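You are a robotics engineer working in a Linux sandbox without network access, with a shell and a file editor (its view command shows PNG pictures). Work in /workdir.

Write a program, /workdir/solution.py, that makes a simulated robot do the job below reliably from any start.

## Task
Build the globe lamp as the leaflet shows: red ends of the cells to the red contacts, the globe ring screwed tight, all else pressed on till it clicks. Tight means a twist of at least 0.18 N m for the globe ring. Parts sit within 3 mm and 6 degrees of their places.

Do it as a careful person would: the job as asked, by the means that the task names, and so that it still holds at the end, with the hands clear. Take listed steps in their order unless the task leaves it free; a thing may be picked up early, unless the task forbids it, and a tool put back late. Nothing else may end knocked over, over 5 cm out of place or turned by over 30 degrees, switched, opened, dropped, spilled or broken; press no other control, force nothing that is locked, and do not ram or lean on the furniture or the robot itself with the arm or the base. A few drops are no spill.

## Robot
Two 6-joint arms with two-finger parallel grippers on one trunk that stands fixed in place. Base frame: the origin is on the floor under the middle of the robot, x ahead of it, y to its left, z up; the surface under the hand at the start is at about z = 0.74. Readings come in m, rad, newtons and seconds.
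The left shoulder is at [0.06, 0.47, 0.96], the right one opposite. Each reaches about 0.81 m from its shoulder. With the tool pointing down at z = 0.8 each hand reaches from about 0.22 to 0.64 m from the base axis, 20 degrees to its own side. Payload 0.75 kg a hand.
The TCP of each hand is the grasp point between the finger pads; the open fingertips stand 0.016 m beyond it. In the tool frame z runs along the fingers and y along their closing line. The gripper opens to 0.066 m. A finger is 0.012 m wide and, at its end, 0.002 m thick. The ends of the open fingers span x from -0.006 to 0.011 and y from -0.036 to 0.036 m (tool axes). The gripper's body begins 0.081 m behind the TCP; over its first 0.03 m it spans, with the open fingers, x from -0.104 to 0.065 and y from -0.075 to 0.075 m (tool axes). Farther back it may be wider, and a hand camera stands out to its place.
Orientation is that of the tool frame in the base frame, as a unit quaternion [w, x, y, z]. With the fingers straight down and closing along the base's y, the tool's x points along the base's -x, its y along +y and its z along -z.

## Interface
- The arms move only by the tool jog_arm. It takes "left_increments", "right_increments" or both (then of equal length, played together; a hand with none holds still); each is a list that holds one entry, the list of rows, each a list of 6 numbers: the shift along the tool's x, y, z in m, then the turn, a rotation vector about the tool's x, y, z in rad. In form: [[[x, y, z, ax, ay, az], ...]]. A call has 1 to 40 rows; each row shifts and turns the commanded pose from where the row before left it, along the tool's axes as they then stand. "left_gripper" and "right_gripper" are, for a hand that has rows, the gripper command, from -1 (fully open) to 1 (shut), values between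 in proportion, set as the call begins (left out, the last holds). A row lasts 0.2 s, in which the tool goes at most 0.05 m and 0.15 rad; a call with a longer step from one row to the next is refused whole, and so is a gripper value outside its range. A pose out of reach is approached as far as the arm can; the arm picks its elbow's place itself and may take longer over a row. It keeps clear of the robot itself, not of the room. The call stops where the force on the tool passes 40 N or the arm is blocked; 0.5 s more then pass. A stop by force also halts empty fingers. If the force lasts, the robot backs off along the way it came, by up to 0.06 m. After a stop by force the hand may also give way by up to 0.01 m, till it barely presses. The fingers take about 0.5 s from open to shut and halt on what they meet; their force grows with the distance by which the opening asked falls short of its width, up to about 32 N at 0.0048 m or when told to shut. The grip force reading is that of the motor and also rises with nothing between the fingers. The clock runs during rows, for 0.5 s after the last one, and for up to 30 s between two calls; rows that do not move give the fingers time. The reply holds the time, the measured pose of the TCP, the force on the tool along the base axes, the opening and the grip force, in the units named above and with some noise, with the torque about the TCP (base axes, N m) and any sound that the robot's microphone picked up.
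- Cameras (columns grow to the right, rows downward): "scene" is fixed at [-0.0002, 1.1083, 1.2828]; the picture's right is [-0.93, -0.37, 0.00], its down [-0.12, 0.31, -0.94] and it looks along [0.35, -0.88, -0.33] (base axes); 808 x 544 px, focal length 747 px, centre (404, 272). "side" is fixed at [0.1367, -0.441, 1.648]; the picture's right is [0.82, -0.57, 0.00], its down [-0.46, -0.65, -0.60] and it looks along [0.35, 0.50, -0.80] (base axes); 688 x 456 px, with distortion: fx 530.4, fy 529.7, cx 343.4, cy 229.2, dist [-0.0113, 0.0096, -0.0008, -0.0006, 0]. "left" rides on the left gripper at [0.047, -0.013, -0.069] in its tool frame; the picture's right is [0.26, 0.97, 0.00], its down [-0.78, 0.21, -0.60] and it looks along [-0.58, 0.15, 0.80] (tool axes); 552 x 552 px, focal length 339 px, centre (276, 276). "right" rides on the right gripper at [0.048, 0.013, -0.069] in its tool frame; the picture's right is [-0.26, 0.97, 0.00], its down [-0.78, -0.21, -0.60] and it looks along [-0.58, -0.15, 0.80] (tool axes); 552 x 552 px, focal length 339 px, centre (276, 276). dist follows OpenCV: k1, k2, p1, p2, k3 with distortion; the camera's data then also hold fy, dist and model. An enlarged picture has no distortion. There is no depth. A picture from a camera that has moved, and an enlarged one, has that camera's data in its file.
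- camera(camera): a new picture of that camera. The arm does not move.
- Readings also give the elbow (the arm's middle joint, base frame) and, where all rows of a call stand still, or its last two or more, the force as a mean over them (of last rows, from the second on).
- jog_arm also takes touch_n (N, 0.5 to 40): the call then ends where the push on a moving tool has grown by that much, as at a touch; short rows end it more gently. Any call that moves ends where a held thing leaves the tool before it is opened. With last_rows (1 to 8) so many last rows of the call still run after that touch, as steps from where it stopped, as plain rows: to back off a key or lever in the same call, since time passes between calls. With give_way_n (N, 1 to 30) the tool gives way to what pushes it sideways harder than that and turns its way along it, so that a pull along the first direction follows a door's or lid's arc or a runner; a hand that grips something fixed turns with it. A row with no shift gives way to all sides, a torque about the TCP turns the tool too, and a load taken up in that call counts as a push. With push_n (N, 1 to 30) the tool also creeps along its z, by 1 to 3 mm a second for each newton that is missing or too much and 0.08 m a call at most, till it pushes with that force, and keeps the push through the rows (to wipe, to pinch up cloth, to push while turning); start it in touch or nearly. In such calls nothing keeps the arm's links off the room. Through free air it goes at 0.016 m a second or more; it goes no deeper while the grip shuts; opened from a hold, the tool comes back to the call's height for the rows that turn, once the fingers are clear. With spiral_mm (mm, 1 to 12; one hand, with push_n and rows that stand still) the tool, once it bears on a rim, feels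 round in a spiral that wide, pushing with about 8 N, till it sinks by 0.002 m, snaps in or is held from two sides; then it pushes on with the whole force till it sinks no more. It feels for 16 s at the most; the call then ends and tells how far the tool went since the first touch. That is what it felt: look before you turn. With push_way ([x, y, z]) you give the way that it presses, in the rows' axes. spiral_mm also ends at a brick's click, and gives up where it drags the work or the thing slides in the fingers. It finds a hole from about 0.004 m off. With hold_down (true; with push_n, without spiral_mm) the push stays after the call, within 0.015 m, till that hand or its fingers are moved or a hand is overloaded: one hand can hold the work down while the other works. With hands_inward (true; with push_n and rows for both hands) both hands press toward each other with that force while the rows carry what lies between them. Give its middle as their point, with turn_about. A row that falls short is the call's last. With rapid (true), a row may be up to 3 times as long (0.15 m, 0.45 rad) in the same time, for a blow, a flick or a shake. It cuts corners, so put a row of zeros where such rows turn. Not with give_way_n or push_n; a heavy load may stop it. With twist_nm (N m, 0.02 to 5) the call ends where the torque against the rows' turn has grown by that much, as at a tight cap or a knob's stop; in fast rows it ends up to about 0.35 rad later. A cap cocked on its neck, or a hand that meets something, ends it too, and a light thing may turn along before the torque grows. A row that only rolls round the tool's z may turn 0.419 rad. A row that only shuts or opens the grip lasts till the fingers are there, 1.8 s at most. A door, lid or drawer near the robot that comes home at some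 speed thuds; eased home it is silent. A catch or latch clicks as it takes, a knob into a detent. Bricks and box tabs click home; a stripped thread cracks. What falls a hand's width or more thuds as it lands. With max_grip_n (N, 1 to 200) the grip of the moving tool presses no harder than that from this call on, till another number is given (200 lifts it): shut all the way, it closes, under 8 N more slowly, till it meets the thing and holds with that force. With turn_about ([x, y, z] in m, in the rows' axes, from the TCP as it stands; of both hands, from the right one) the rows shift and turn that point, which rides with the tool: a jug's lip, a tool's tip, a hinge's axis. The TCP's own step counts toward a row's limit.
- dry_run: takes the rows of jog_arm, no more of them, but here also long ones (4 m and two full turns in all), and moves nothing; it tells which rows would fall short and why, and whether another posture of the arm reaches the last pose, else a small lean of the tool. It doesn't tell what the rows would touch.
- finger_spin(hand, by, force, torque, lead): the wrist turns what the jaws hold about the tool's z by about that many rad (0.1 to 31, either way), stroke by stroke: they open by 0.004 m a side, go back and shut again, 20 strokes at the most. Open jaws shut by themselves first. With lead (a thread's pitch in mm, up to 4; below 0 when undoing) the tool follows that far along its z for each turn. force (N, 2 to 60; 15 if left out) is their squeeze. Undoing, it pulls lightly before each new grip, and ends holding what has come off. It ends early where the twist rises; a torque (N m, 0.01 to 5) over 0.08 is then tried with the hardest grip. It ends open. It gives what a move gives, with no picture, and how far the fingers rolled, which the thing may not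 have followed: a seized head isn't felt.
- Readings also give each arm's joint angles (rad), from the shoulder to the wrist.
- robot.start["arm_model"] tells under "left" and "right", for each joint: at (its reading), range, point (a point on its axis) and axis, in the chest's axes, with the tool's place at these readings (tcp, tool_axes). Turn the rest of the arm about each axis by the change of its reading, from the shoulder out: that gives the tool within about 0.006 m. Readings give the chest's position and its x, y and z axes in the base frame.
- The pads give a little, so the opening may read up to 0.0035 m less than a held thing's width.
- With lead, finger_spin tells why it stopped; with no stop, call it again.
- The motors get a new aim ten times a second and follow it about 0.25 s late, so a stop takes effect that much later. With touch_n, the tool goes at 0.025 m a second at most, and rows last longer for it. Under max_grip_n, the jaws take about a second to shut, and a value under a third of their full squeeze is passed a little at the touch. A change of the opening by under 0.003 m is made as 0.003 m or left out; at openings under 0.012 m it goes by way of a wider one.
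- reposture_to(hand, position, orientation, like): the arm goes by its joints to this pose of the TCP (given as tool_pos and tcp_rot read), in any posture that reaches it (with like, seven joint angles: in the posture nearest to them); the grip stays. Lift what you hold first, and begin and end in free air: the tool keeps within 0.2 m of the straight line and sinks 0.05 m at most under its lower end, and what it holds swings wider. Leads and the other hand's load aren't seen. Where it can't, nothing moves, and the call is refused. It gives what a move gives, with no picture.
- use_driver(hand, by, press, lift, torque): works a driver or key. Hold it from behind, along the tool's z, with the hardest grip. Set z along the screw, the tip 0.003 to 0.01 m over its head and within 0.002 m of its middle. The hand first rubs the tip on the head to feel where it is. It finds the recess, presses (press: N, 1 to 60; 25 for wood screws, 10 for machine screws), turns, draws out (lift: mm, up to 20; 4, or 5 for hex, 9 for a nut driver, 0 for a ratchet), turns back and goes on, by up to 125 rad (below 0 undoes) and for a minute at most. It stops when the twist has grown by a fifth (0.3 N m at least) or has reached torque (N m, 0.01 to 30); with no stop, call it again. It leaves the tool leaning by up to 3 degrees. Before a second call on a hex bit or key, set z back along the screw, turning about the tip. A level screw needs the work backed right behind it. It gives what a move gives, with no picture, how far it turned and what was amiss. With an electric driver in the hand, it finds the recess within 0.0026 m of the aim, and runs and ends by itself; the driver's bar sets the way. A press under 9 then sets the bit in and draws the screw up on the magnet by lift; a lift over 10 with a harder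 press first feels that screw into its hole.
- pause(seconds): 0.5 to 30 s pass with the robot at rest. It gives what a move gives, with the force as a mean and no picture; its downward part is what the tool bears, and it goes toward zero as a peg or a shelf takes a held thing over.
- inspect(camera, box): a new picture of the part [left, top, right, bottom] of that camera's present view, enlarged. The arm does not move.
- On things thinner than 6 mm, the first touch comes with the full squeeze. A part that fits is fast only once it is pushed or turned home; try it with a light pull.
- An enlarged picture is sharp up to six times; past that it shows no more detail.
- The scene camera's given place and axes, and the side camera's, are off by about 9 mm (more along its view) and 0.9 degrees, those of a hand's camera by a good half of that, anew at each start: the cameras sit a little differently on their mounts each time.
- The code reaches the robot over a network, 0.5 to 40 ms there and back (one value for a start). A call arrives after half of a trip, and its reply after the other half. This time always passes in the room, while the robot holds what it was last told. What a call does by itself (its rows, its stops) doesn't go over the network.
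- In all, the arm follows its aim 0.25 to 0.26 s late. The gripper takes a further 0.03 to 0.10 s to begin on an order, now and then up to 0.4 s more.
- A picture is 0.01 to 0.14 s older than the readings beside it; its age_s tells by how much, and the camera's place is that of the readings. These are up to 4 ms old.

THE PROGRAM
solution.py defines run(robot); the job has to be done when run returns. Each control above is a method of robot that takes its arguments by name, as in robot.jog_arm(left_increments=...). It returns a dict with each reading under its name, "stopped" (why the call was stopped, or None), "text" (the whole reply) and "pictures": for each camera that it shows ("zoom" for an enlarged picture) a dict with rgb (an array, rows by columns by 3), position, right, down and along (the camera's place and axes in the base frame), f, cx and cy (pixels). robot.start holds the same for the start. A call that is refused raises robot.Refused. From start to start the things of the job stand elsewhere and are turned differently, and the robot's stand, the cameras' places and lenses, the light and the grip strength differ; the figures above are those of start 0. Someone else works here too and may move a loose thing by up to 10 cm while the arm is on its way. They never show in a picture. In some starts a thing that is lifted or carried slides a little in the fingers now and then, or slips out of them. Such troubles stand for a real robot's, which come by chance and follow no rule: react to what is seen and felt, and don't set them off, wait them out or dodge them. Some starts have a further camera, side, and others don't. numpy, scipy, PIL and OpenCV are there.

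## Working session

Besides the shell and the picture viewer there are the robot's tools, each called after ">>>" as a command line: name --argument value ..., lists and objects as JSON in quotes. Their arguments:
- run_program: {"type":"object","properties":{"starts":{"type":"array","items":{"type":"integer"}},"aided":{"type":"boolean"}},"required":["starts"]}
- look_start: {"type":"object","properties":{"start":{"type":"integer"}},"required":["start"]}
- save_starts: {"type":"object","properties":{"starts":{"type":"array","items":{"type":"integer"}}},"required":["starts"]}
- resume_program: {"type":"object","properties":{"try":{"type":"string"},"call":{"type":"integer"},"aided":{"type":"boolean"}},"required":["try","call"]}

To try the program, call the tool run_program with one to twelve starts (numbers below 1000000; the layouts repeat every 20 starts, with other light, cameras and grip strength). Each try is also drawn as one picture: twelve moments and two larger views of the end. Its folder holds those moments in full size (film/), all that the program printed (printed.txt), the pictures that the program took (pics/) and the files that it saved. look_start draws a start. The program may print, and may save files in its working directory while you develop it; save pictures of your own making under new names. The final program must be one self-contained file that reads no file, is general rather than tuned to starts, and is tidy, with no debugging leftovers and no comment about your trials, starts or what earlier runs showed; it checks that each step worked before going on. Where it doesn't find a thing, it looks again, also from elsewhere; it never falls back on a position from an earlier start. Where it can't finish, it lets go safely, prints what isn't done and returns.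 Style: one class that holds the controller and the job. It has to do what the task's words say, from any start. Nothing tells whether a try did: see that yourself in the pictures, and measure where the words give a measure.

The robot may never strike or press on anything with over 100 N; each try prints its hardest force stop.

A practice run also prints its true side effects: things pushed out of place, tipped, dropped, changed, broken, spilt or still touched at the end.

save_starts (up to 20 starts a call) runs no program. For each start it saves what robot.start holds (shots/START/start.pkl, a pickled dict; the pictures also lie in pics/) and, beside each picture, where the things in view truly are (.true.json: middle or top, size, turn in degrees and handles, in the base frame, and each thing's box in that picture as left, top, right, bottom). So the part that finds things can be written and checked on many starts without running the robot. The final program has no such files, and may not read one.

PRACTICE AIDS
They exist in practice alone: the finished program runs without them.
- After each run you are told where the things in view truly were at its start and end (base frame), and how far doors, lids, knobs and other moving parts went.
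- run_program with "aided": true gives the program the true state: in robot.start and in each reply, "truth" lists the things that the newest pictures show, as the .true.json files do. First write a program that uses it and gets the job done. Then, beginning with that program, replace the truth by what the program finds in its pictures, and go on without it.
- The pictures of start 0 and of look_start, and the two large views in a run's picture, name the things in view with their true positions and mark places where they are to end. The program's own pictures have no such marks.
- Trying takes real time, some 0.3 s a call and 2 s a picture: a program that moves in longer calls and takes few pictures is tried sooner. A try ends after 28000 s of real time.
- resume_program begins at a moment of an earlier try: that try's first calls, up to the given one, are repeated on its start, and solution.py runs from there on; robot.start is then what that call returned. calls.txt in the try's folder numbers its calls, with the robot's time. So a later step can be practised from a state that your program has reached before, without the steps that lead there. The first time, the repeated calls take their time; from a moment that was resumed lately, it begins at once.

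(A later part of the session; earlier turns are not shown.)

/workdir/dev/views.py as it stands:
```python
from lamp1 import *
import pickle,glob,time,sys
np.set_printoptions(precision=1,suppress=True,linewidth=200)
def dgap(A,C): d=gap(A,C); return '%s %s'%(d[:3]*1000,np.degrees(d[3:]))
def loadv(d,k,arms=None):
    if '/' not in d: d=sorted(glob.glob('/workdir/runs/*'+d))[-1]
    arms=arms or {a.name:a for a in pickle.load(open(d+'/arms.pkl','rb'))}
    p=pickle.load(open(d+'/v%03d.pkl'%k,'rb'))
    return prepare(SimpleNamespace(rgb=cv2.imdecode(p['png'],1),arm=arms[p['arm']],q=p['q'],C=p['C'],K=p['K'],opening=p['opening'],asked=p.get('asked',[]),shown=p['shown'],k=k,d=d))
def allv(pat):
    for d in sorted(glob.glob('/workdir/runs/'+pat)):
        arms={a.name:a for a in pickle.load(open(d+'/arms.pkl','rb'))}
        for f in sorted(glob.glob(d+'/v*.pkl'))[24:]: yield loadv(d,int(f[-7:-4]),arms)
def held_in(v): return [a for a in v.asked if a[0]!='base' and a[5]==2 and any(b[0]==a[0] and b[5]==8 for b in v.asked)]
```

```bash
cd /workdir; cat src/f_find.py; cat src/d_parts.py
```

```text
# ---------------------------------------------------------------- finding things on the table

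# The bounds of each colour's three tones, in the palette's order.
BOUNDS = np.float32([((0.3, 0.62), (0.14, 0.4), (2, 3.1)), ((0.1, 0.7), (0.45, 9), (0, 9)),
                     ((-0.1, 0.34), (-0.07, 0.19), (0, 2.68)), ((-0.1, 0.3), (-0.07, 0.24), (2.68, 9)),
                     ((-9, 0.1), (-9, -0.07), (0, 9)), ((0.7, 9), (-9, 0.45), (0, 9)), ((-9, 0.05), (0.12, 9), (0, 9)),
                     ((0.3, 0.6), (0.18, 0.42), (2.7, 9)), ((-0.1, 0.3), (-0.07, 0.45), (0, 9)),
                     ((-0.1, 0.7), (-0.07, 0.45), (0, 2.4))])
SEARCH_STEP = 3
LOOKALIKES = {"cover": [pose(turn=Z * np.pi / 2)], "cell": [pose(-Z * 14 * MM, X * np.pi)]}


def halved(view):
    """A view at half its size, free only where it looks down at the table."""
    small = SimpleNamespace(rgb=cv2.pyrDown(view.rgb), tones=cv2.pyrDown(view.tones), C=view.C, K=np.diag([0.5, 0.5, 1]) @ view.K)
    small.free = view.free[::2, ::2] & steep(small, 0.35)
    return small


def likeness(seen, colour, sheen=0.0):
    """How well tones agree with a colour, which a sheen may make that much brighter."""
    low, high = BOUNDS[colour, :, 0], BOUNDS[colour, :, 1] + np.float32(Z * sheen)
    shares = [np.minimum(seen[..., k] - low[..., k], high[..., k] - seen[..., k]) / softness
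              for k, softness in enumerate((0.08, 0.06, 0.25))]
    return np.clip(np.min(shares, axis=0) + 0.5, 0, 1)


def coloured(mesh, colour):
    return SimpleNamespace(points=mesh.points, faces=mesh.faces[mesh.colours == colour])


def colour_maps(views, colour, heights, hiders=()):
    """For each height, a map of the share of the views that show a colour there."""
    shown = np.zeros((len(heights), *np.array(MAP_SHAPE) // SEARCH_STEP, 2), np.float32)
    for view in views:
        usable = (view.free & (silhouette(view, hiders) == 0)).astype(np.float32)
        both = cv2.merge([likeness(view.tones, colour) * usable, usable])
        for level, z in enumerate(heights):
            shown[level] += to_map(view, both, z, SEARCH_STEP)
    return shown[..., 0] / (shown[..., 1] + 0.1)


def probes(mesh, rest, count=60):
    """Groups (colour, weight, points) of a resting shape; the last lies round it and must not show its colour."""
    (corners, normals), random = faces_of(mesh, rest), np.random.default_rng(0)
    area = np.linalg.norm(normals, axis=1) * (unit(normals)[:, 2] > -0.2)
    shares, groups = np.sqrt(np.bincount(mesh.colours, area)), []
    for colour in np.flatnonzero(shares):
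        mine = area * (mesh.colours == colour)
        faces = corners[random.choice(len(area), count, p=mine / mine.sum())]
        groups.append((colour, shares[colour] / shares.sum(), (faces * random.dirichlet((1, 1, 1), count)[..., None]).sum(1)))
    rim = np.vstack([corners.reshape(-1, 3)[:, :2] + 8 * MM * rot(Z * k * np.pi / 4)[0, :2] for k in range(8)])
    rim = rim[np.tile(ConvexHull(rim).vertices, 2)]
    way = np.r_[0, np.cumsum(np.linalg.norm(np.diff(rim, axis=0), axis=1))]
    around = [np.interp(np.linspace(0, way[len(rim) // 2], count), way, rim[:, k]) for k in (0, 1)]
    return groups + [(shares.argmax(), -1, np.c_[np.transpose(around), np.full(count, corners[..., 2].min() + 6 * MM)])]


def leaflet_probes():
    face = lattice((-0.205, 0.205, 42), (0.004, 0.008, 2), (TABLE + 0.005, TABLE + 0.005, 1))
    beside = lattice((-0.222, 0.222, 2), (0.005, 0.03, 6), (TABLE, TABLE, 1))
    beside[:, 2] += 1.7 * beside[:, 1]
    return [(WHITE, 1, face), (WHITE, -1, np.vstack([beside, face[::2] - (0, 0.012, 0.005)]))]


def sweep(views, wanted, yaws, known):
    """Slides and turns groups of probes over the whole table; gives the best score and that motion.
    Colours that the known scene may show don't count."""
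    pad, groups = 80, []
    for colour, weight, points in wanted:
        heights, levels = np.unique(np.round(points[:, 2] / 0.005) * 0.005, return_inverse=True)
        hiders = [(mesh if mesh is SHAPES["leaflet"] else coloured(mesh, colour), T) for mesh, T in known]
        maps = np.pad(colour_maps(views, colour, heights, hiders), ((0, 0), (pad, pad), (pad, pad)))
        groups.append((maps if weight > 0 else 1 - maps, abs(weight), levels, points))
    rows, cols = np.array(MAP_SHAPE) // SEARCH_STEP
    x, y = np.moveaxis(map_points(SEARCH_STEP)[:rows, :cols, :2], 2, 0)
    allowed, best = (x > 0.2) & (np.hypot((x - 0.3) / 0.58, y / 0.62) < 1), (-1, None)
    for yaw in yaws:
        score = allowed.astype(np.float32)
        for maps, weight, levels, points in groups:
            total = np.zeros_like(score)
            for level, (i, j, _) in zip(levels, np.round(points @ rot(Z * yaw).T / (SEARCH_STEP * MAP_STEP)).astype(int) + pad):
                total += maps[level, i:i + rows, j:j + cols]
            score *= (total / len(points) + 0.01) ** np.float32(weight)
        k = score.argmax()
        if score.flat[k] > best[0]:
            best = score.flat[k], flat(x.flat[k], y.flat[k], yaw, 0)
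    return best


def agreement(views, mesh, T, others):
    """The share of a shape's visible surface at which the pictures show its colours."""
    shares = []
    for view in views:
        pixels = np.clip(project(view, apply(T, mesh.points))[0], 0, np.array(view.rgb.shape[1::-1]) - 1)
        spots = lattice(*zip(pixels.min(0), pixels.max(0), (24, 24))).astype(int)
        colours, depth = first_hits(view, [(mesh, T)], spots)
        seen = (depth < first_hits(view, others, spots)[1]) & view.free[spots[:, 1], spots[:, 0]]
        shares += list(likeness(view.tones[spots[:, 1], spots[:, 0]], colours, 0.25)[seen])
    return np.sum(shares) / (len(shares) + 3)


def loop_turned(views, T):
    """The hat's pose, turned so that its loop lies where the pictures show no yellow."""
    turns = T @ spins(180)[np.r_[-45:45]]
    angle, darkness = np.linspace(0.4, np.pi - 0.4, 21), np.zeros(len(turns))
    wire = placed(turns, np.c_[9.2 * np.cos(angle), 0 * angle, 17.7 + 12.4 * np.sin(angle)] * MM)
    for view in views:
        blurred = cv2.GaussianBlur(view.tones[..., 1], (0, 0), max(view.K[0, 0] * MM / project(view, T[:3, 3])[1], 0.5))
        darkness -= cv2.remap(blurred, project(view, wire)[0].astype(np.float32), None, cv2.INTER_LINEAR).sum(1)
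    return turns[darkness.argmax()]


def match(views, thing, spread, others, search=6):
    """Fits a thing to the views; gives its pose and how well its edges and colours agree with them."""
    T, share = fit(views, thing.mesh, thing.T, spread, others, search * MM)
    return T, np.sqrt(share * agreement(views, thing.mesh, T, others))


def match_resting(views, thing, others, search):
    """Fits a thing that may have shifted by so many mm. It is taken to have gone farther only if that fits clearly better."""
    rise, tilt = (3, 4) if thing.fallen else (0.4, 1.0 if lying(thing.T) else 0.1)
    near = match(views, thing, free_to([search, search, rise], [tilt, tilt, search]), others, search)
    if near[1] > 0.75:
        return near
    far = match(views, thing, free_to([15, 15, rise], [tilt, tilt, 15]), others, 15)
    return far if far[1] > max(near[1], GOOD_MATCH) + 0.1 else near


def match_held(view, thing, tool, others):
    """Fits a thing in the fingers. It is taken to have slid or swung there only if that fits clearly better."""
    T, quality = match([view], thing, free_to([2, 0.3, 2], [1, 4, 1], tool[:3, :3]), others, 2)
    found = [(quality + 0.1, T, quality)]
    for swing in (0,) if quality > 0.65 else (0, -0.4, 0.4, -0.8, 0.8, -1.2, 1.2):
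        swung = SimpleNamespace(mesh=thing.mesh, T=tool @ pose(PAD, Y * swing) @ inv(tool @ pose(PAD)) @ thing.T)
        T, quality = match([view], swung, free_to([8, 0.3, 8], [1, 15, 1], tool[:3, :3]), others, 8)
        found.append((quality - 0.05 * bool(swing), T, quality))
    return max(found, key=lambda entry: entry[0])[1:]


def in_sight(view, thing, others, least=80):
    """Whether a view should show enough of a thing's outline to fit it."""
    return len(outline(view, thing.mesh, thing.T, others)[0]) > least


def nearest_views(views, point, count=5):
    """The views that show a point from nearest, clear of the fingers and the picture's edge."""
    def nearness(view):
        pixel, depth = project(view, point)
        inside = (pixel > 20).all() and (pixel < np.array(view.rgb.shape[1::-1]) - 20).all()
        return (inside and view.free[int(pixel[1]), int(pixel[0])]) / depth
    return sorted((view for view in views if nearness(view) > 0), key=nearness)[-count:]


def match_near(views, mesh, T, spread, others, search=6):
    return match(nearest_views(views, apply(T, middle_of(mesh))), SimpleNamespace(mesh=mesh, T=T), spread, others, search)


def locate(views, thing, rests, others):
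    """Looks for a thing all over the table; gives its likeliest pose and how well that matches."""
    small, found = [halved(view) for view in views], []
    for rest in rests:
        score, motion = sweep(small, probes(thing.mesh, rest), circle(72 if thing.kind == "base" else 36), others)
        for turn in [np.eye(4)] + LOOKALIKES.get(thing.kind, []):
            T, quality = match_near(views, thing.mesh, motion @ rest @ turn, free_to([8, 8, 0.5], [1, 1, 10]), others)
            found.append((score * quality, T, quality))
            if lying(rest):
                T, quality = match_near(views, thing.mesh, T, free_to(4, [8, 8, 5]), others, 4)
                found.append((score * (quality - 0.04), T, quality))
    return max(found, key=lambda entry: entry[0])[1:]


def locate_fallen(views, thing, others):
    """As locate, for a part that may also lie on top of something, or lean on it."""
    rests = PARTS[thing.kind].rests
    T, quality = locate(views, thing, [*rests, raised(rests[0], 24 * MM), raised(rests[0], 38 * MM)], others)
    found = [(quality + 0.06, T, quality)]
    tilts = [rot(Z * way) @ X * angle for angle in (0.35, 0.75) for way in circle(6)]
    for start in (T, thing.T) if quality < 0.8 else ():
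        middle = apply(start, middle_of(thing.mesh))
        for tilt in [0 * X] + tilts:
            guess = pose(middle, tilt) @ pose(-middle) @ start
            guess = raised(guess, max(TABLE - apply(guess, thing.mesh.points)[:, 2].min(), 0))
            guess, share = match_near(views, thing.mesh, guess, free_to(8, 15), others, 8)
            found.append((share, guess, share))
    return max(found, key=lambda entry: entry[0])[1:]


# ---------------------------------------------------------------- the lamp's parts (sizes in mm)
# Each part stands on its frame's origin; the cells' z runs to their red end, the base's x to its red contacts.

def base_solids():
    neck = pose((-50, 0, 0))
    solids = [block((0, 0, 12), (180, 82.5, 24), YELLOW, 4.5),
              moved(lathe([(22, 24, YELLOW), (24, 24, YELLOW), (24, 42, YELLOW), (22, 42, YELLOW)]), neck),
              moved(lathe([(5, 24, BLACK), (11.5, 24, BLACK), (11.5, 30, BLACK), (5, 30, BLACK)], 24), neck)]
    for y in (-17, 17):
        solids += [block((38, y, 25.15), (59.6, 9.3, 2.3), BLACK)]
        solids += [block((38 + x, y, 32), (2.2, 13.2, 16), colour) for x, colour in ((35, RED), (-35, BLACK))]
        solids += [block((38 + x, y + side, 30), (5, 1.7, 12), BLACK) for x in (-22, 22) for side in (-10.8, 10.8)]
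    return solids


def hat_solids():
    wire = 1.6 * np.array([(np.cos(a), np.sin(a)) for a in np.arange(6) * np.pi / 3])
    hoops = [np.c_[(9.2 + wire[:, 0]) * np.cos(a), wire[:, 1], 17.7 + (12.4 + wire[:, 0]) * np.sin(a)]
             for a in np.linspace(0, np.pi, 7)]
    cap = lathe([(0, 0, YELLOW), (27, 0, YELLOW), (27, 11.3, YELLOW), (8, 18.6, YELLOW), (0, 18.6, YELLOW)])
    return [cap] + [hull(np.vstack(pair), STEEL) for pair in zip(hoops, hoops[1:])]


SHAPES = {
    "base": shape(*base_solids()),
    "cell": shape(lathe([(0, -32.5, BLUE), (9.05, -32.5, BLUE), (9.05, 18.7, RED), (9.05, 31, RED), (3.7, 31, STEEL),
                         (3.7, 32.4, STEEL), (0, 32.4, STEEL)], 24)),
    "cover": shape(block((0, 0, 13.15), (81.2, 66.8, 26.3), BLACK, 0.8), block((0, 0, 30.8), (43, 13, 17), BLACK, 2.5)),
    "stick": shape(lathe([(0, -4.6, STEEL), (3.3, -4.6, STEEL), (4.3, -1.6, STEEL), (4.3, 0, GREEN), (16.45, 0, GREEN),
                          (16.45, 3.3, GREEN), (8.6, 3.3, WHITE), (8.6, 44.6, WHITE), (6.6, 46.6, WHITE),
                          (0, 46.6, WHITE)], 28)),
    "globe": shape(lathe([(r, z, WHITE) for r, z in ((18.3, 0), (19.7, 0), (21.1, 4.9), (24.6, 4.9), (24.6, 8.3),
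                                                     (21.1, 8.3), (21.1, 78), (20.1, 80), (18.3, 80))])),
    "ring": shape(lathe([(r, z, BLACK) for r, z in ((26.2, 0), (29.2, 0), (29.2, 16.5), (28.2, 17.5), (21.6, 17.5),
                                                    (21.6, 14.5), (26.2, 14.5))])),
    "hat": shape(*hat_solids()),
    "leaflet": shape(*[block((0, 96.5 + 5 * k, 4.4 + 17.3 * k), (440, 193 - 10 * k, 17.3), WHITE) for k in range(16)]),
    "wooden ring": shape(lathe([(0, 0, PALE_WOOD), (21.8, 0, PALE_WOOD), (21.8, 10, PALE_WOOD), (4.8, 10, DARK),
                                (0, 10, DARK)], 28)),
    "cell rest": shape(block((0, 0, 4), (60, 42, 8), PALE_WOOD),
                       *[block((x, y, 10.5), (7, 4, 5), PALE_WOOD) for x in (-20, 20) for y in (-11, 11)]),
}
ROUND = None


def lies(height=0.0, tilt=0.0):
    """The pose of a part that rests on the table, tilted by so many degrees."""
    return pose(Z * (TABLE + height * MM), Y * np.radians(tilt))


def on_neck(height):
    return [pose(np.array([-50, 0, height]) * MM)]


def hold(point, way, width, floor=0.0, short=0.0):
    """Where the pads go, along which axis they close (any, if ROUND), how wide the part is there, the height of what lies
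    below them, and how far they stay short of the point."""
    return np.array(point) * MM, way, width * MM, floor * MM, short * MM


def part(holds=(), rests=(lies(),), seats=(), turns=1, gate=0.0, proud=0.0, lean=0.0, press=None):
    """How a part is handled.

    holds: where it can be gripped, best first
    rests: how it may lie on the table
    seats: its places on the base, each of which takes it in so many turns
    gate: how far above its seat it begins to enter
    proud: how far above its seat it may rest once it has entered
    lean: by how many degrees the hand may lean as it pushes
    press: where the fingertips can press on it, if it clicks home
    """
    return SimpleNamespace(holds=holds, rests=rests, seats=seats, turns=turns, gate=gate * MM, proud=proud * MM,
                           lean=np.radians(lean), press=press)


PARTS = {
    "base": part([hold((-50, 0, 34), ROUND, 48, 24)]),
    "cell": part([hold((0, 0, 0), ROUND, 18, short=-2)], [lies(9.05, 90), lies(17, 90)],
                 [pose(np.array([38, y, 36]) * MM, Y * np.pi / 2) for y in (17, -17)],
                 gate=15, proud=9, lean=30, press=hold((-9, 0, 0), Z, 0)),
    "cover": part([hold((0, 0, 33), Y, 13, 26.3), hold((0, 0, 33), X, 43, 26.3)], [lies()],
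                  [pose(np.array([38, 0, 24]) * MM)], 2, gate=17, proud=5, lean=35, press=hold((0, 0, 39.3), X, 0)),
    "stick": part([hold((0, 0, 27), ROUND, 17), hold((0, 0, 1.6), ROUND, 33), hold((0, 0, 1.6), Z, 4, short=15),
                   *[hold((-2, -6 * slant, 22), (-0.187, slant, 1), 52) for slant in (0, -0.45, 0.45, -0.75, 0.75)]],
                  [lies(16.2, 100.6)], on_neck(30), 24,
                  gate=6, proud=3, lean=62, press=hold((0, 0, 46.6), ROUND, 0)),
    "globe": part([hold((0, 0, 17), ROUND, 42, 8.3)], [lies(), lies(24.7, 92.8)], on_neck(37.1), 24,
                  gate=6.5, proud=2.5, lean=35),
    "ring": part([hold((0, 0, 8), ROUND, 58)], [lies()], on_neck(36.2), 24, gate=69, proud=60, lean=12),
    "hat": part([hold((0, 0, 7), ROUND, 54)], [lies()], on_neck(108.7), 2,
                gate=10, proud=5, lean=30, press=hold((0, 0, 16), Y, 26)),
    "wooden ring": part(),
}
RING_HOME, THREAD_PITCH = 30.6 * MM, 2 * MM


def new_thing(kind, T=None):
    return SimpleNamespace(kind=kind, mesh=SHAPES[kind], T=T, lost=T is None, handled=False, fallen=False, failed_grips=[])
```

```bash
cd /workdir/runs; cat 03[5-7]_start*/log.txt | grep "match base" | awk '{for(i=1;i<=NF;i++) if($i=="q") print $(i+1)}' | sort -n | awk '{a[NR]=$1} END{print NR; for(p=0;p<=20;p++) printf "%s ", a[int(1+(NR-1)*p/20)]; print ""; for(i=1;i<25;i++) printf "%s ", a[i]}'; echo; cat ../dev/harness.py; cat ../dev/inject.py; cat ../solution.py
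```

```text
571
0.20 0.68 0.80 0.82 0.83 0.84 0.86 0.87 0.88 0.89 0.90 0.90 0.91 0.92 0.93 0.94 0.95 0.96 0.97 0.98 0.99 
0.20 0.33 0.34 0.38 0.40 0.41 0.42 0.43 0.44 0.45 0.47 0.49 0.55 0.59 0.59 0.59 0.60 0.62 0.62 0.63 0.64 0.65 0.66 0.66 
from lamp1 import *
import lamp1 as L, resource, pickle, os, time, vis, traceback, glob
np.set_printoptions(precision=1,suppress=True,linewidth=200)
DATA=[]; LOG=None; B=None
def log(*a): print('[%d %.0f]'%(B.robot.n,B.reply['clock']),*a,file=LOG,flush=True)
class Spy:
    def __init__(s,robot): s.r=robot; s.start=robot.start; s.Refused=robot.Refused; s.n=0; s.truth=None
    def __getattr__(s,k):
        f=getattr(s.r,k)
        def g(**kw):
            r=f(**kw); s.n+=1
            extra={k:v for k,v in r.items() if k not in s.start and 'mean force' not in k and 'joints allow' not in k and k not in('pictures','truth','taken','stops so far')}
            if extra: log('   **',k,extra)
            if 'truth' in r: s.truth=r['truth']
            return r
        return g
def fmt(T): return '%s tilt %.1f yaw %.1f'%(T[:3,3]*1000-(0,0,740),np.degrees(np.arccos(np.clip(T[2,2],-1,1))),np.degrees(np.arctan2(T[1,2],T[0,2]) if lying(T) else heading(T)))
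def dgap(A,C): d=gap(A,C); return '%s %s'%(d[:3]*1000,np.degrees(d[3:]))
def match2(views,thing,spread,others,search=6):
    T,q=match(views,thing,spread,others,search)
    if hasattr(thing,'kind'):
        log('     match',thing.kind,'pic',[v.k for v in views],'s%d q %.2f col %.2f'%(search,q,agreement(views,thing.mesh,T,others)),dgap(T,thing.T))
        if len(views)==1: views[0].asked.append((thing.kind,thing.mesh,thing.T,spread,others,search,T,q))
        for v in views: v.shown[thing.kind]=v.shown.get(thing.kind) if thing.kind in v.shown and v.shown[thing.kind][2]>q-0.05 else (thing.mesh,T,q)
    return T,q
L.match=match2
def held2(view,thing,tool,others):
    L.match=match
    try: T,q=match_held(view,thing,tool,others)
    finally: L.match=match2
    log('     held',thing.kind,'pic [%d] q %.2f'%(view.k,q),dgap(T,thing.T),'slid %.1f swung %.0f'%(1000*np.linalg.norm(apply(inv(T)@tool-view.arm.first_held,PAD)),np.degrees(rotvec(inv(view.arm.first_held)@inv(T)@tool)[1])))
    view.asked.append(('held',thing.kind,thing.mesh,thing.T,tool,others,T,q)); view.shown[thing.kind]=(thing.mesh,T,q)
    return T,q
L.match_held=held2
class Dev(LampBuilder):
    k=0; pending=()
    def flush(s,keep=0):
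        while len(s.pending)>keep:
            v,s.pending=s.pending[0],s.pending[1:]
            if v.shown: v.free=clear_of(v,fingers_of(v))
            if v.k>24: cv2.imwrite('o%03d.jpg'%v.k,vis.overlay(L,v,[x[:2] for x in v.shown.values()])[:,:,::-1])
            pickle.dump(dict(png=cv2.imencode('.jpg',v.rgb,[1,97,cv2.IMWRITE_JPEG_SAMPLING_FACTOR,0x111111])[1],arm=v.arm.name,q=v.q,C=v.C,K=v.K,opening=v.opening,asked=v.asked,shown={k:x[1:] for k,x in v.shown.items()}),open('v%03d.pkl'%v.k,'wb'))
    def look(s,arm):
        v=super().look(arm); s.k+=1; v.k=s.k; v.shown={}; v.asked=[]; s.pending+=(v,)
        d=gap(true_chain(arm,v.q)[0],s.tool(arm))[:3]*1000
        if abs(d).max()>0.3: log('   crept',d)
        if s.k>24: s.flush(3)
        return v
    def persist(s,step,*a):
        s.reply=s.robot.pause(seconds=0.5)
        pickle.dump({k:v for k,v in vars(s).items() if k not in('robot','reply','pending')},open('state%d.pkl'%s.robot.n,'wb')); log('==========',step.__name__,a,'checkpoint',s.robot.n)
        return super().persist(step,*a)
    def state(s,a): return '%s tool %s F %s open %.1f'%(a.name,s.tool(a)[:3,3]*1000-(0,0,740),s.reading(a,'ft_force'),s.reading(a,'opening')*1000)
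    def send(s,arm,aims,**o):
        r=super().send(arm,aims,**o); DATA.append((s.robot.n,arm.name,arm.aim,s.joints(arm),s.reading(arm,'ft_force'),s.reading(arm,'ft_torque'),arm.lags.copy()))
        if getattr(s,'verbose',0): log('       .',s.state(arm),'twist %.2f q7 %.2f'%(s.twist(arm),s.joints(arm)[5]),*([dgap(s.tool(arm)@inv(arm.held),s.base.T@s.seat)] if arm.load else []))
        return r
    def bear(s,*a,**k):
        old=getattr(s,'verbose',0); s.verbose=1; arm=a[0]; log('   bear',a[3],s.state(arm),*([dgap(s.tool(arm)@inv(arm.held),s.base.T@s.seat)] if arm.load else []))
        try: return super().bear(*a,**k)
        finally: s.verbose=old
    def stroke(s,arm):
        s.verbose=1
        try: return super().stroke(arm)
        finally: s.verbose=0
    def settle(s,arm,T,point,*a):
        n=s.robot.n; super().settle(arm,T,point,*a); getattr(s,'verbose',0) or log('   settle',s.robot.n-n,dgap(s.tool(arm)@pose(point),T@pose(point)))
    def grip(s,arm,o):
        super().grip(arm,o)
        if o==0: log('   shut',s.state(arm))
    def spot(s,thing,views):
        super().spot(thing,views); log('  spot',thing.kind,len(views),'LOST' if thing.lost else fmt(thing.T))
    def lose(s,thing,reason): log('LOSE',thing.kind,reason); super().lose(thing,reason)
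    def see_ring(s,*a): h=super().see_ring(*a); log('   ring height %.1f'%(h*1000),'base',fmt(s.base.T)); return h
    def pick(s,thing,move):
        log('PICK',thing.kind,move.arm.name,'cost %.1f w %.0f lean %.0f>%.0f'%(move.cost,move.width*1000,np.degrees(lean_of(move.tool)),np.degrees(lean_of(move.goal@move.held))),fmt(thing.T),'->',fmt(move.goal)); return super().pick(thing,move)
    def set_down(s,arm,goal): log('SET_DOWN',arm.load.kind,arm.name,'lean %.0f'%np.degrees(lean_of(goal@arm.held)),fmt(goal)); return super().set_down(arm,goal)
    def insert(s,arm,goal): log('INSERT',arm.load.kind,arm.name,'lean %.0f'%np.degrees(lean_of(goal@arm.held)),fmt(goal)); s.seat=inv(s.base.T)@goal; return super().insert(arm,goal)
    def press(s,thing): log('PRESS',thing.kind); return super().press(thing)
    def offer(s,*a): h=super().offer(*a); log('   OFFER %.1f'%(h*1000),'clicked' if s.clicked else ''); return h
def print2(*a): print(*a); log('SAY',*a)
L.print=print2
def run(robot,resume=None,skip=0,cls=Dev):
    global LOG,B
    LOG=open('log.txt','w'); t0=time.time()
    if resume:
        B=cls.__new__(cls); vars(B).update(pickle.load(open(resume,'rb'))); B.robot=Spy(robot); B.reply=robot.start
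        for t in B.things:
            vars(t).setdefault('failed_grips',[]); vars(t).setdefault('handled',False)
            if t.kind!='base': t.mesh=SHAPES[t.kind]
        real=B.persist; count=iter(range(99)); cls.persist0=cls.persist; cls.persist=lambda s,*a: next(count)<skip or cls.persist0(s,*a)
    else: B=cls(Spy(robot))
    try: B.build()
    except Exception: print(traceback.format_exc()[-900:]); log(traceback.format_exc())
    finally: B.flush(); pickle.dump(DATA,open('data.pkl','wb')); pickle.dump(B.arms,open('arms.pkl','wb')); print('calls',B.robot.n,'pics',B.k,'real %.0f cpu %.0f rss %d'%(time.time()-t0,time.process_time(),resource.getrusage(0).ru_maxrss/1024))
from harness import *
import harness
class Drop(Dev):
    plan=None
    def insert(s,arm,goal):
        kind=arm.load.kind
        if s.plan is None:
            s.rng=np.random.default_rng(int(abs(s.robot.start['left_tool_pos'][0])*1e4)); s.plan=dict(PLAN)
        if s.plan.get(kind,0)>0:
            s.plan[kind]-=1; thing=arm.load
            hover=top_of(s.base)+0.015-apply(goal,thing.mesh.points)[:,2].min()
            T=raised(goal@arm.held,hover); d=(s.tool(arm)-T)[:3,3]*(1,1,0); back=max(s.rng.uniform(-0.01,0.07),0)
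            T=pose(unit(d)*back)@T
            s.travel(arm,T); log('INJECT',kind,'back %.0f'%(back*1000)); arm.load=None; s.grip(arm,letting_go(arm.width)); s.robot.pause(seconds=1); arm.load=thing; s.grip(arm,0)
            log('INJECT failed')
        return super().insert(arm,goal)
    def spot(s,thing,views):
        super().spot(thing,views)
        if s.k>24:
            for t in s.robot.truth or []:
                if t['name'].split()[-1]==thing.kind: log('  TRUTH',t['name'],np.round(np.array(t['centre'])*1000-(0,0,740)),'tilt',t['tilt'],'found middle',None if thing.lost else np.round(apply(thing.T,middle_of(thing.mesh))*1000-(0,0,740)))
    def tighten(s): return True
    def mount(s,kind,*a): return True if kind in SKIP else super().mount(kind,*a)
    def persist(s,*a):
        if s.plan is not None: s.plan=dict(PLAN)
        return super().persist(*a)
PLAN={}; SKIP=()
import sys; sys.path.insert(0,'/workdir/dev')
import harness, inject
inject.PLAN.update(cell=1,cover=1,stick=2,hat=1); inject.SKIP=("ring",)
def run(robot): harness.run(robot,cls=inject.Drop)
```

```bash
cd /workdir; cat src/e_plan.py
```

```text
# ---------------------------------------------------------------- room for the hand, and ways to grip

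PAD, TIP, LENS = np.array([(3.6, 0, 11), (3.5, 0, 15.6), (47, 0, -69)]) * MM
FULL_OPENING, PLAY = 66 * MM, 14 * MM
GRID_CORNER, GRID_STEP, GRID_SHAPE = np.array([-0.1, -0.9]), 2 * MM, (600, 900)
STAND = (shape(block((0, 0, 48), (410, 1600, 96), BLACK)), flat(0, 0))
LEANS = np.radians(np.r_[-56:57:8, -52, 52])
RELAY_COST = 1.5
SPARE = np.array([0.2, 0.1, 0.2, 0.4, 0.2, 0.35])


def lattice(*ranges):
    return np.stack(np.meshgrid(*(np.linspace(*r) for r in ranges)), -1).reshape(-1, len(ranges))


def finger_section(z):
    """A finger's back, front and outside at a tool z."""
    return [np.interp(-z / MM, (-15.6, 27, 81), row) * MM for row in ((-2, -17, -37), (9, 20, 32), (2.2, 20, 42))]


FINGER_POINTS = np.vstack([lattice((back, front, 3), (0, outside, 2), (z, z, 1))
                           for z in np.array([15.6, 9, 2, -6, -16, -27, -39, -58, -81]) * MM
                           for back, front, outside in [finger_section(z)]])
BODY_POINTS = np.vstack([lattice((-40, 40, 4), (-75, 75, 7), (-111, -81, 2)), lattice((42, 66, 2), (-24, 24, 3), (-85, -62, 2)),
                         lattice((-112, -64, 3), (-25, 25, 3), (-140, -98, 2)),
                         lattice((-40, 40, 2), (-40, 40, 3), (-240, -150, 3))]) * MM


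def fingers_at(opening):
    return np.vstack([(FINGER_POINTS + Y * opening / 2) * (1, side, 1) for side in (1, -1)])


def opening_for(width, play=PLAY):
    return np.minimum(width + play, FULL_OPENING)


def letting_go(width):
    return opening_for(width, 8 * MM)


def placed(poses, points):
    """The points as each of the poses carries them."""
    return points @ np.swapaxes(poses[..., :3, :3], -1, -2) + poses[..., None, :3, 3]


def middle_of(mesh):
    return (mesh.points.min(0) + mesh.points.max(0)) / 2


def box_of(mesh, spacing):
    """Points all through the box round a shape."""
    return lattice(*[(a, b, int((b - a) / spacing) + 2) for a, b in zip(mesh.points.min(0), mesh.points.max(0))])


def top_of(thing):
    return apply(thing.T, thing.mesh.points)[:, 2].max()


def cells_of(points):
    cells = np.round((np.asarray(points)[..., :2] - GRID_CORNER) / GRID_STEP).astype(int)
    return tuple(np.clip(cells[..., k], 0, GRID_SHAPE[k] - 1) for k in (0, 1))


def relief(scene):
    """The height of a scene and the robot's stand, on a grid over the table."""
    heights = np.full(GRID_SHAPE, TABLE, np.float32)
    faces = np.vstack([corners[normals[:, 2] > 1e-9] for entry in scene + [STAND] for corners, normals in [faces_of(*entry)]])
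    faces = faces[np.argsort(faces[..., 2].max(1))]
    for corners, top in zip(np.dstack(cells_of(faces)[::-1]).astype(np.int32), faces[..., 2].max(1)):
        cv2.fillConvexPoly(heights, corners, float(top))
    return heights


def room_in(scene):
    """A scene's relief, widened by each of some margins (mm)."""
    heights = relief(scene)
    return {margin: cv2.dilate(heights, cv2.getStructuringElement(cv2.MORPH_ELLIPSE, (margin + 1,) * 2))
            for margin in (0, 2, 10, 24)}


def headroom(heights, points):
    """How far sets of points stay above a relief."""
    return (points[..., 2] - heights[cells_of(points)]).min(-1)


def strain(arm, tools):
    """What it costs an arm to work at each tool pose; infinite where it can't."""
    (q, reach), (low, high) = postures(arm, tools), joint_limits(arm)
    spare = (np.minimum(q - low, high - q) / SPARE).min(-1)
    cost = (np.maximum(reach - 0.5, 0) / 0.08) ** 2 + 0.5 * (lean_of(tools) / 0.6) ** 2 + 0.02 * q[..., 5] ** 2
    return np.where((spare > 0.1) & (reach > 0.2), cost + 3 * np.maximum(1 - spare, 0) ** 2, np.inf)


def crowding(tools, openings, room):
    """What it costs that the hand comes near other things; infinite where it would touch them."""
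    cost = np.zeros(len(tools))
    for opening in np.unique(openings):
        mine = openings == opening
        fingers, body = placed(tools[mine], fingers_at(opening)), placed(tools[mine], BODY_POINTS)
        near = 0.3 * (headroom(room[10], fingers) < MM) + 0.3 * (headroom(room[24], body) < 15 * MM)
        cost[mine] = np.where((headroom(room[2], fingers) < MM) | (headroom(room[10], body) < 6 * MM), np.inf, near)
    return cost


def effort(arm, tools, openings, room):
    """The strain and crowding of each tool pose, with the forearm kept off the scene too."""
    cost = strain(arm, tools)
    able = np.isfinite(cost)
    wrist = placed(tools[able], -Z[None] * arm.hand_length)
    forearm = wrist + (arm.shoulder - wrist) * np.linspace(0.08, 0.4, 5)[:, None]
    cost[able] += np.where(headroom(room[24], forearm) < 0.05, np.inf, crowding(tools[able], openings[able], room))
    return cost


def lying(T):
    return abs(T[2, 2]) < 0.6


def level(T):
    return T[2, 2] > np.cos(np.radians(3))


def alike(A, B):
    return (np.abs(gap(A, B)) < np.repeat([0.008, 0.15], 3)).all()


def circle(count):
    return np.arange(count) * 2 * np.pi / count


def spins(count):
    return np.array([pose(turn=Z * angle) for angle in circle(count)])


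def leaning_tools(closing, leans):
    """Tool poses at the origin for each closing axis and each lean about it."""
    y = np.repeat(closing, len(leans), 0)
    down, leans = unit(y * y[:, 2:] - Z), np.tile(leans, len(closing))[:, None]
    z = down * np.cos(leans) + np.cross(y, down) * np.sin(leans)
    tools = np.tile(np.eye(4), (len(y), 1, 1))
    tools[:, :3, :3] = np.dstack([np.cross(y, z), y, z])
    return tools


def closing_axes(way, T):
    if way is ROUND:
        first, count = (unit(np.cross(Z, T[:3, 2])), 48) if lying(T) else (T[:3, 1], 24)
        axes = Rotation.from_rotvec(np.outer(circle(count), T[:3, 2])).apply(first)
    else:
        axes = np.outer((1, -1), T[:3, :3] @ unit(np.array(way)))
    return axes[np.abs(axes[:, 2]) < 0.55]


def grasps(thing, T):
    """The ways to hold a thing at pose T: the tool's pose, the same in the thing's frame, the width and a cost.
    A lying thing's frame is rolled so that the fingers close along its y."""
    found = []
    for point, way, width, floor, short in PARTS[thing.kind].holds:
        tools = leaning_tools(closing_axes(way, T), LEANS)
        tools[:, :3, 3] = apply(T, point) - tools[:, :3, :3] @ (PAD + Z * short)
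        floor, upright = (apply(T, thing.mesh.points)[:, 2].min(), tools) if lying(T) else (floor, inv(T) @ tools)
        lowest = placed(upright, fingers_at(opening_for(width)))[..., 2].min(1)
        shallow = np.maximum(floor + 1.6 * MM - lowest, 0) / np.maximum(-upright[:, 2, 2], 0.1)
        tools[:, :3, 3] -= shallow[:, None] * tools[:, :3, 2]
        held = inv(T) @ tools
        x, y, z = np.moveaxis(placed(inv(held), thing.mesh.points), 2, 0)
        back, front, outside = finger_section(z)
        beside = (np.abs(y) > width / 2 + 1.5 * MM) & (np.abs(y) < opening_for(width) / 2 + outside)
        in_the_way = beside & (x > back - MM) & (x < front + MM) & (z < TIP[2]) & (z > -0.081)
        good = (shallow + min(short, 0) < 3.2 * MM) & ~in_the_way.any(1)
        if lying(T) and way is ROUND:
            held = np.array([pose(turn=Z * np.arctan(G[0, 1] / G[1, 1])) @ G for G in held])
        lever = tools[:, :3, 1] @ np.cross(T[:3, :3] @ (middle_of(thing.mesh) - point), Z)
        blinding = ((x > LENS[0] - 0.011) & (np.hypot(x - LENS[0], z - LENS[2]) < 0.04)).any(1)
        cost = 0.3 * bool(found) + 0.1 * shallow / MM + 2 * tools[:, 2, 1] ** 2 + (lever / 0.035) ** 2 + 2.5 * blinding
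        for failed in thing.failed_grips:
            cost += 0.3 * (np.abs(held[:, 2, :3] - failed[2, :3]).max(1) < 0.1)
        found.append([a[good] for a in (tools, held, np.full(len(good), width), cost)])
    return [np.concatenate(column) for column in zip(*found)]


def above(thing, tools, spare=0.02):
    """The tool poses, lifted till the fingertips clear a thing."""
    return lifted(tools, top_of(thing) + spare + TIP[2] - tools[..., 2, 3])


def some_of_each(order, widths, count):
    """Of grasps in some order, the first ones of each width."""
    return np.concatenate([order[widths[order] == width][:count] for width in np.unique(widths)] or [order])


def picks(arms, thing, room, play=PLAY):
    """For each arm, the grasps with which it can take a thing where it lies, or the one that holds it now.
    Where the thing is hemmed in, the fingers open less and may edge in past its neighbours."""
    for arm in arms:
        if arm.load is thing:
            return [SimpleNamespace(arm=arm, tools=thing.T @ arm.held[None], held=arm.held[None],
                                    widths=np.array([arm.width]), costs=np.zeros(1), play=play, slack=0.15)]
    tools, held, widths, costs = grasps(thing, thing.T)
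    own = cv2.dilate(relief([(thing.mesh, thing.T)]), np.ones((5, 5), np.uint8))
    costs = np.where(headroom(own, placed(tools, BODY_POINTS)) < 6 * MM, np.inf, costs)
    found, openings = [], opening_for(widths, play)
    for arm in arms:
        cost = costs + effort(arm, tools, openings, room) + 0.1 * effort(arm, above(thing, tools), openings, room)
        best = some_of_each(np.argsort(cost)[:np.isfinite(cost).sum()], widths, 150)
        found.append(SimpleNamespace(arm=arm, tools=tools[best], held=held[best], widths=widths[best],
                                     costs=cost[best], play=play, slack=0.0))
    if play == PLAY and not any(len(option.costs) for option in found):
        return picks(arms, thing, {**room, 2: np.maximum(room[0] - 0.02, room_in([])[2])}, 5 * MM)
    return found


def cheapest_move(options, goals, room, lean=1.0, extra=0.0):
    """The best arm, grasp and goal for carrying a thing to one of some poses, each with an extra cost."""
    best = SimpleNamespace(cost=np.inf)
    for option in options:
        tools = goals[:, None] @ option.held
        askew = np.maximum(lean_of(tools) - lean, np.abs(tools[..., 2, 1]) - 0.2) > option.slack
        fixed = np.where(askew, np.inf, option.costs + np.reshape(extra, (-1, 1)))
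        rough = fixed + strain(option.arm, tools)
        i, j = np.unravel_index(np.argsort(rough, None)[:min(np.isfinite(rough).sum(), 1500)], rough.shape)
        if len(i):
            ends = raised(tools[i, j], 0.02 * option.slack)
            cost = fixed[i, j] + effort(option.arm, ends, letting_go(option.widths[j]), room)
            cost += 0.1 * strain(option.arm, raised(tools[i, j], 0.04))
            k = cost.argmin()
            if cost[k] < best.cost:
                best = SimpleNamespace(cost=cost[k], arm=option.arm, tool=option.tools[j[k]], held=option.held[j[k]],
                                       width=option.widths[j[k]], play=option.play, goal=goals[i[k]])
    return best


def free_spots(thing, rest, room):
    """Poses at which a thing could be put on the table, and the cost of their nearness to other things."""
    places = np.array([pose(place) for place in lattice((0.26, 0.61, 15), (-0.35, 0.35, 29), (0, 0, 1))])
    spots = (places[:, None] @ spins(12) @ rest).reshape(-1, 4, 4)
    free = cv2.distanceTransform((room[0] < TABLE + MM).astype(np.uint8), cv2.DIST_L2, 5) * GRID_STEP
    clear = free[cells_of(placed(spots, box_of(thing.mesh, 0.03)))].min(1)
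    return spots[clear > 0.018], (np.maximum(0.06 - clear[clear > 0.018], 0) / 0.045) ** 2


def table_grasps(thing, rests):
    """Some of the grasps that the bare table allows, and for each rest which of them it allows."""
    bare, found = room_in([]), []
    for rest in rests:
        tools, held, widths, costs = grasps(thing, flat(0.6, 0, 0, 0) @ rest)
        good = np.flatnonzero(np.isfinite(crowding(tools, opening_for(widths), bare)) & (np.abs(tools[:, 2, 1]) < 0.1))
        some = some_of_each(np.random.default_rng(0).permutation(good), widths, 80)
        found.append((held[some], widths[some], costs[some]))
    held, widths, costs = (np.concatenate(column) for column in zip(*found))
    tools = [flat(0.6, 0, 0, 0) @ rest @ held for rest in rests]
    allowed = [np.isfinite(crowding(t, opening_for(widths), bare)) & (np.abs(t[:, 2, 1]) < 0.1) & (lean_of(t) < 1) for t in tools]
    return held, widths, costs, allowed


def relay_spots(arms, thing, seats, room):
    """Where a part could be put down to be gripped anew, and what it would cost from there to its seat."""
    spec = PARTS[thing.kind]
    rests = spec.rests if lying(thing.T) and not lying(spec.rests[0]) else spec.rests[:1]
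    held, widths, costs, allowed = table_grasps(thing, rests)
    ends = (seats[:, None] @ held).reshape(-1, 4, 4)
    onward = np.hstack([np.where(lean_of(ends) > spec.lean, np.inf, effort(arm, ends, np.tile(letting_go(widths), len(seats)), room))
                        .reshape(len(seats), -1).min(0) for arm in arms])
    spots, nearness = zip(*[free_spots(thing, rest, room) for rest in rests])
    strains = np.vstack([np.hstack([np.where(ok, strain(arm, some[:, None] @ held) + costs, np.inf) for arm in arms])
                         for some, ok in zip(spots, allowed)])
    for _ in range(3):
        values = (strains + onward).min(1) + np.concatenate(nearness) + RELAY_COST
        onward = np.minimum(onward, (strains + values[:, None]).min(0))
    best = np.argsort(values)[:1500]
    return np.concatenate(spots)[best], values[best]


def mounting_costs(arms, thing, options, bases):
    """Roughly what it would cost to bring a part to its seat, for each of some poses of the base."""
    spec, bare = PARTS[thing.kind], room_in([(SHAPES["base"], flat(0.6, 0))])
    held, widths, costs, _ = table_grasps(thing, spec.rests[:1])
    relay = RELAY_COST * (2.5 if thing.kind == "cell" else 1)
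    total = np.full(len(bases), 30.0)
    for option in options + [SimpleNamespace(arm=arm, held=held, widths=widths, costs=costs + relay) for arm in arms]:
        tools = ((spec.seats[0] @ spins(spec.turns))[:, None] @ option.held).reshape(-1, 4, 4)
        cost = crowding(flat(0.6, 0) @ tools, np.tile(letting_go(option.widths), spec.turns), bare)
        cost += np.where(lean_of(tools) > spec.lean, np.inf, np.tile(option.costs, spec.turns))
        some = np.argsort(cost + np.random.default_rng(0).random(len(cost)))[:min(np.isfinite(cost).sum(), 40)]
        if len(some):
            total = np.minimum(total, (strain(option.arm, bases[:, None] @ tools[some]) + cost[some]).min(1))
    return total


def next_move(arms, thing, seat, room, relays=3):
    """How a part goes on: straight to its seat, or first to a spot where it can be gripped anew."""
    spec = PARTS[thing.kind]
    options, seats = picks(arms, thing, room), seat @ spins(spec.turns)
    best = cheapest_move(options, seats, room, spec.lean)
    best.final = True
    if relays and best.cost > RELAY_COST + 0.5:
        spots, values = relay_spots(arms, thing, seats, room)
        for _ in range(relays ** 2):
            move = cheapest_move(options, spots, room, extra=values)
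            if move.cost > best.cost - 0.4 or move.cost == np.inf:
                break
            there = new_thing(thing.kind, move.goal)
            apart = np.abs(spots - move.goal)[:, :3].max(1) @ (1, 1, 1, 25)
            extra = RELAY_COST + next_move(arms, there, seat, room, relays - 1).cost - values[apart.argmin()]
            values[apart < 1.3] += np.clip(extra, 0.1, 3)
            move.cost, move.final = move.cost + max(extra, 0), False
            best = min(best, move, key=lambda m: m.cost)
    return best


def base_move(arms, base, parts, room):
    """The move that takes the base to where the parts go on most easily, and what it would cost to leave it."""
    spots, nearness = free_spots(base, lies(), room(base))
    spots, cost = np.concatenate([spots, base.T[None]]), np.r_[3 * nearness, 1 if level(base.T) else np.inf]
    cost += (spots[:, 1, 3] / 0.25) ** 2
    for thing in parts:
        cost += mounting_costs(arms, thing, picks(arms, thing, room(thing)), spots)
    cost += 3 * np.min([strain(arm, ring_grip(arm, spots @ PARTS["ring"].seats[0])) for arm in arms], axis=0)
    best = np.argsort(cost[:-1])[:600]
    return cheapest_move(picks(arms, base, room(base)), spots[best], room(base), extra=cost[best]), cost[-1]


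def ring_grip(arm, rings):
    """The upright tool poses that hold rings on their axis, with the wrist in the middle of its roll."""
    tools = np.zeros_like(rings)
    tools[..., 3] = rings[..., 3] + (0, 0, 20.5 * MM, 0)
    tools[..., :3, 0] = unit((arm.shoulder - rings[..., :3, 3]) * (1, 1, 0))
    tools[..., :3, 1], tools[..., :3, 2] = np.cross(-Z, tools[..., :3, 0]), -Z
    return tools
```

```bash
cd /workdir/dev; ls *.py | tr '\n' ' '; cat t27.py | head -50; grep -n "def prepare" -A16 ../src/*.py | cut -d- -f3-
```

```text
ba.py ba2.py cal_all.py exp.py f_base.py f_rest.py fitk.py harness.py inject.py jd.py jl.py job1.py jt.py jt2.py jt3.py jt4.py kin.py lamp0.py lamp1.py lay.py mont.py om.py p.py p1.py p2.py p3.py p4.py pm.py r1.py sfm.py shapefit.py sol_dev.py stiff.py sub.py t1.py t10.py t11.py t12.py t13.py t14.py t15.py t16.py t17.py t18.py t19.py t2.py t20.py t21.py t22.py t23.py t24.py t25.py t26.py t27.py t28.py t3.py t4.py t5.py t6.py t7.py t8.py t9.py tri.py tri2.py util.py views.py vis.py from views import *
import re
def fmt(T): return '%s tilt %.0f yaw %.0f'%((T[:3,3]*1000-(0,0,740)).round(),np.degrees(np.arccos(np.clip(T[2,2],-1,1))),np.degrees(np.arctan2(T[1,2],T[0,2]) if lying(T) else heading(T)))
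def case(run,k,kind):
    d='/workdir/runs/'+run
    st=[pickle.load(open(f,'rb')) for f in glob.glob(d+'/state*.pkl')]; s=max((s for s in st if s.get('k',0)<k),key=lambda s:s.get('k',0))
    B=LampBuilder.__new__(LampBuilder); vars(B).update(s)
    for j in range(s['k']+1,k):
        p=pickle.load(open(d+'/v%03d.pkl'%j,'rb'))
        if 'base' in p['shown']: B.base.T=p['shown']['base'][0]
    for t in B.things: t.handled=False
    arms={a.name:a for a in B.arms}; views=[loadv(d,j,arms) for j in range(k,k+3)]
    t=B.loose(kind)[0]; B.things=[x for x in B.things if x.kind!=kind]+[t]; t.handled=True; t.lost=True; t.T=raised(B.base.T@PARTS[kind].seats[0],0.03)
    t0=time.time(); T,q=locate_fallen(views,t,B.scene(t)); t.T=T; t1=time.time()
    m=next_move(B.arms,t,B.base.T@PARTS[kind].seats[-1],B.room(t))
    print(run[-7:],k,kind,'q %.2f'%q,fmt(T),'cost %.1f'%m.cost,*(['lean %.0f play %.0f'%(np.degrees(lean_of(m.tool)),m.play*1000)] if m.cost<99 else []),'%.0fs %.0fs'%(t1-t0,time.time()-t1),flush=True)
if __name__=='__main__':
  for run in sys.argv[1:]:
    seen=set(); last=None
    for l in open('/workdir/runs/%s/log.txt'%run):
        if 'INJECT' in l and 'back' in l: kind=l.split()[3]; last=k+1
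        m=re.search(r'pic \[(\d+)\]',l)
        if m: k=int(m[1])
        if 'TRUTH' in l and last: case(run,last,kind); last=None
../src/c_mesh.py:231:def prepare(view):
    """Adds a view's colour tones, balanced on the table's colour, and where the fingers leave it free."""
    balanced = cv2.GaussianBlur(view.rgb, (0, 0), 0.6) * (PALETTE[WOOD] / view.arm.table_colour)
    view.tones, view.tints = tones(balanced), tints(balanced)
    view.free = clear_of(view, fingers_of(view))
    return view
```

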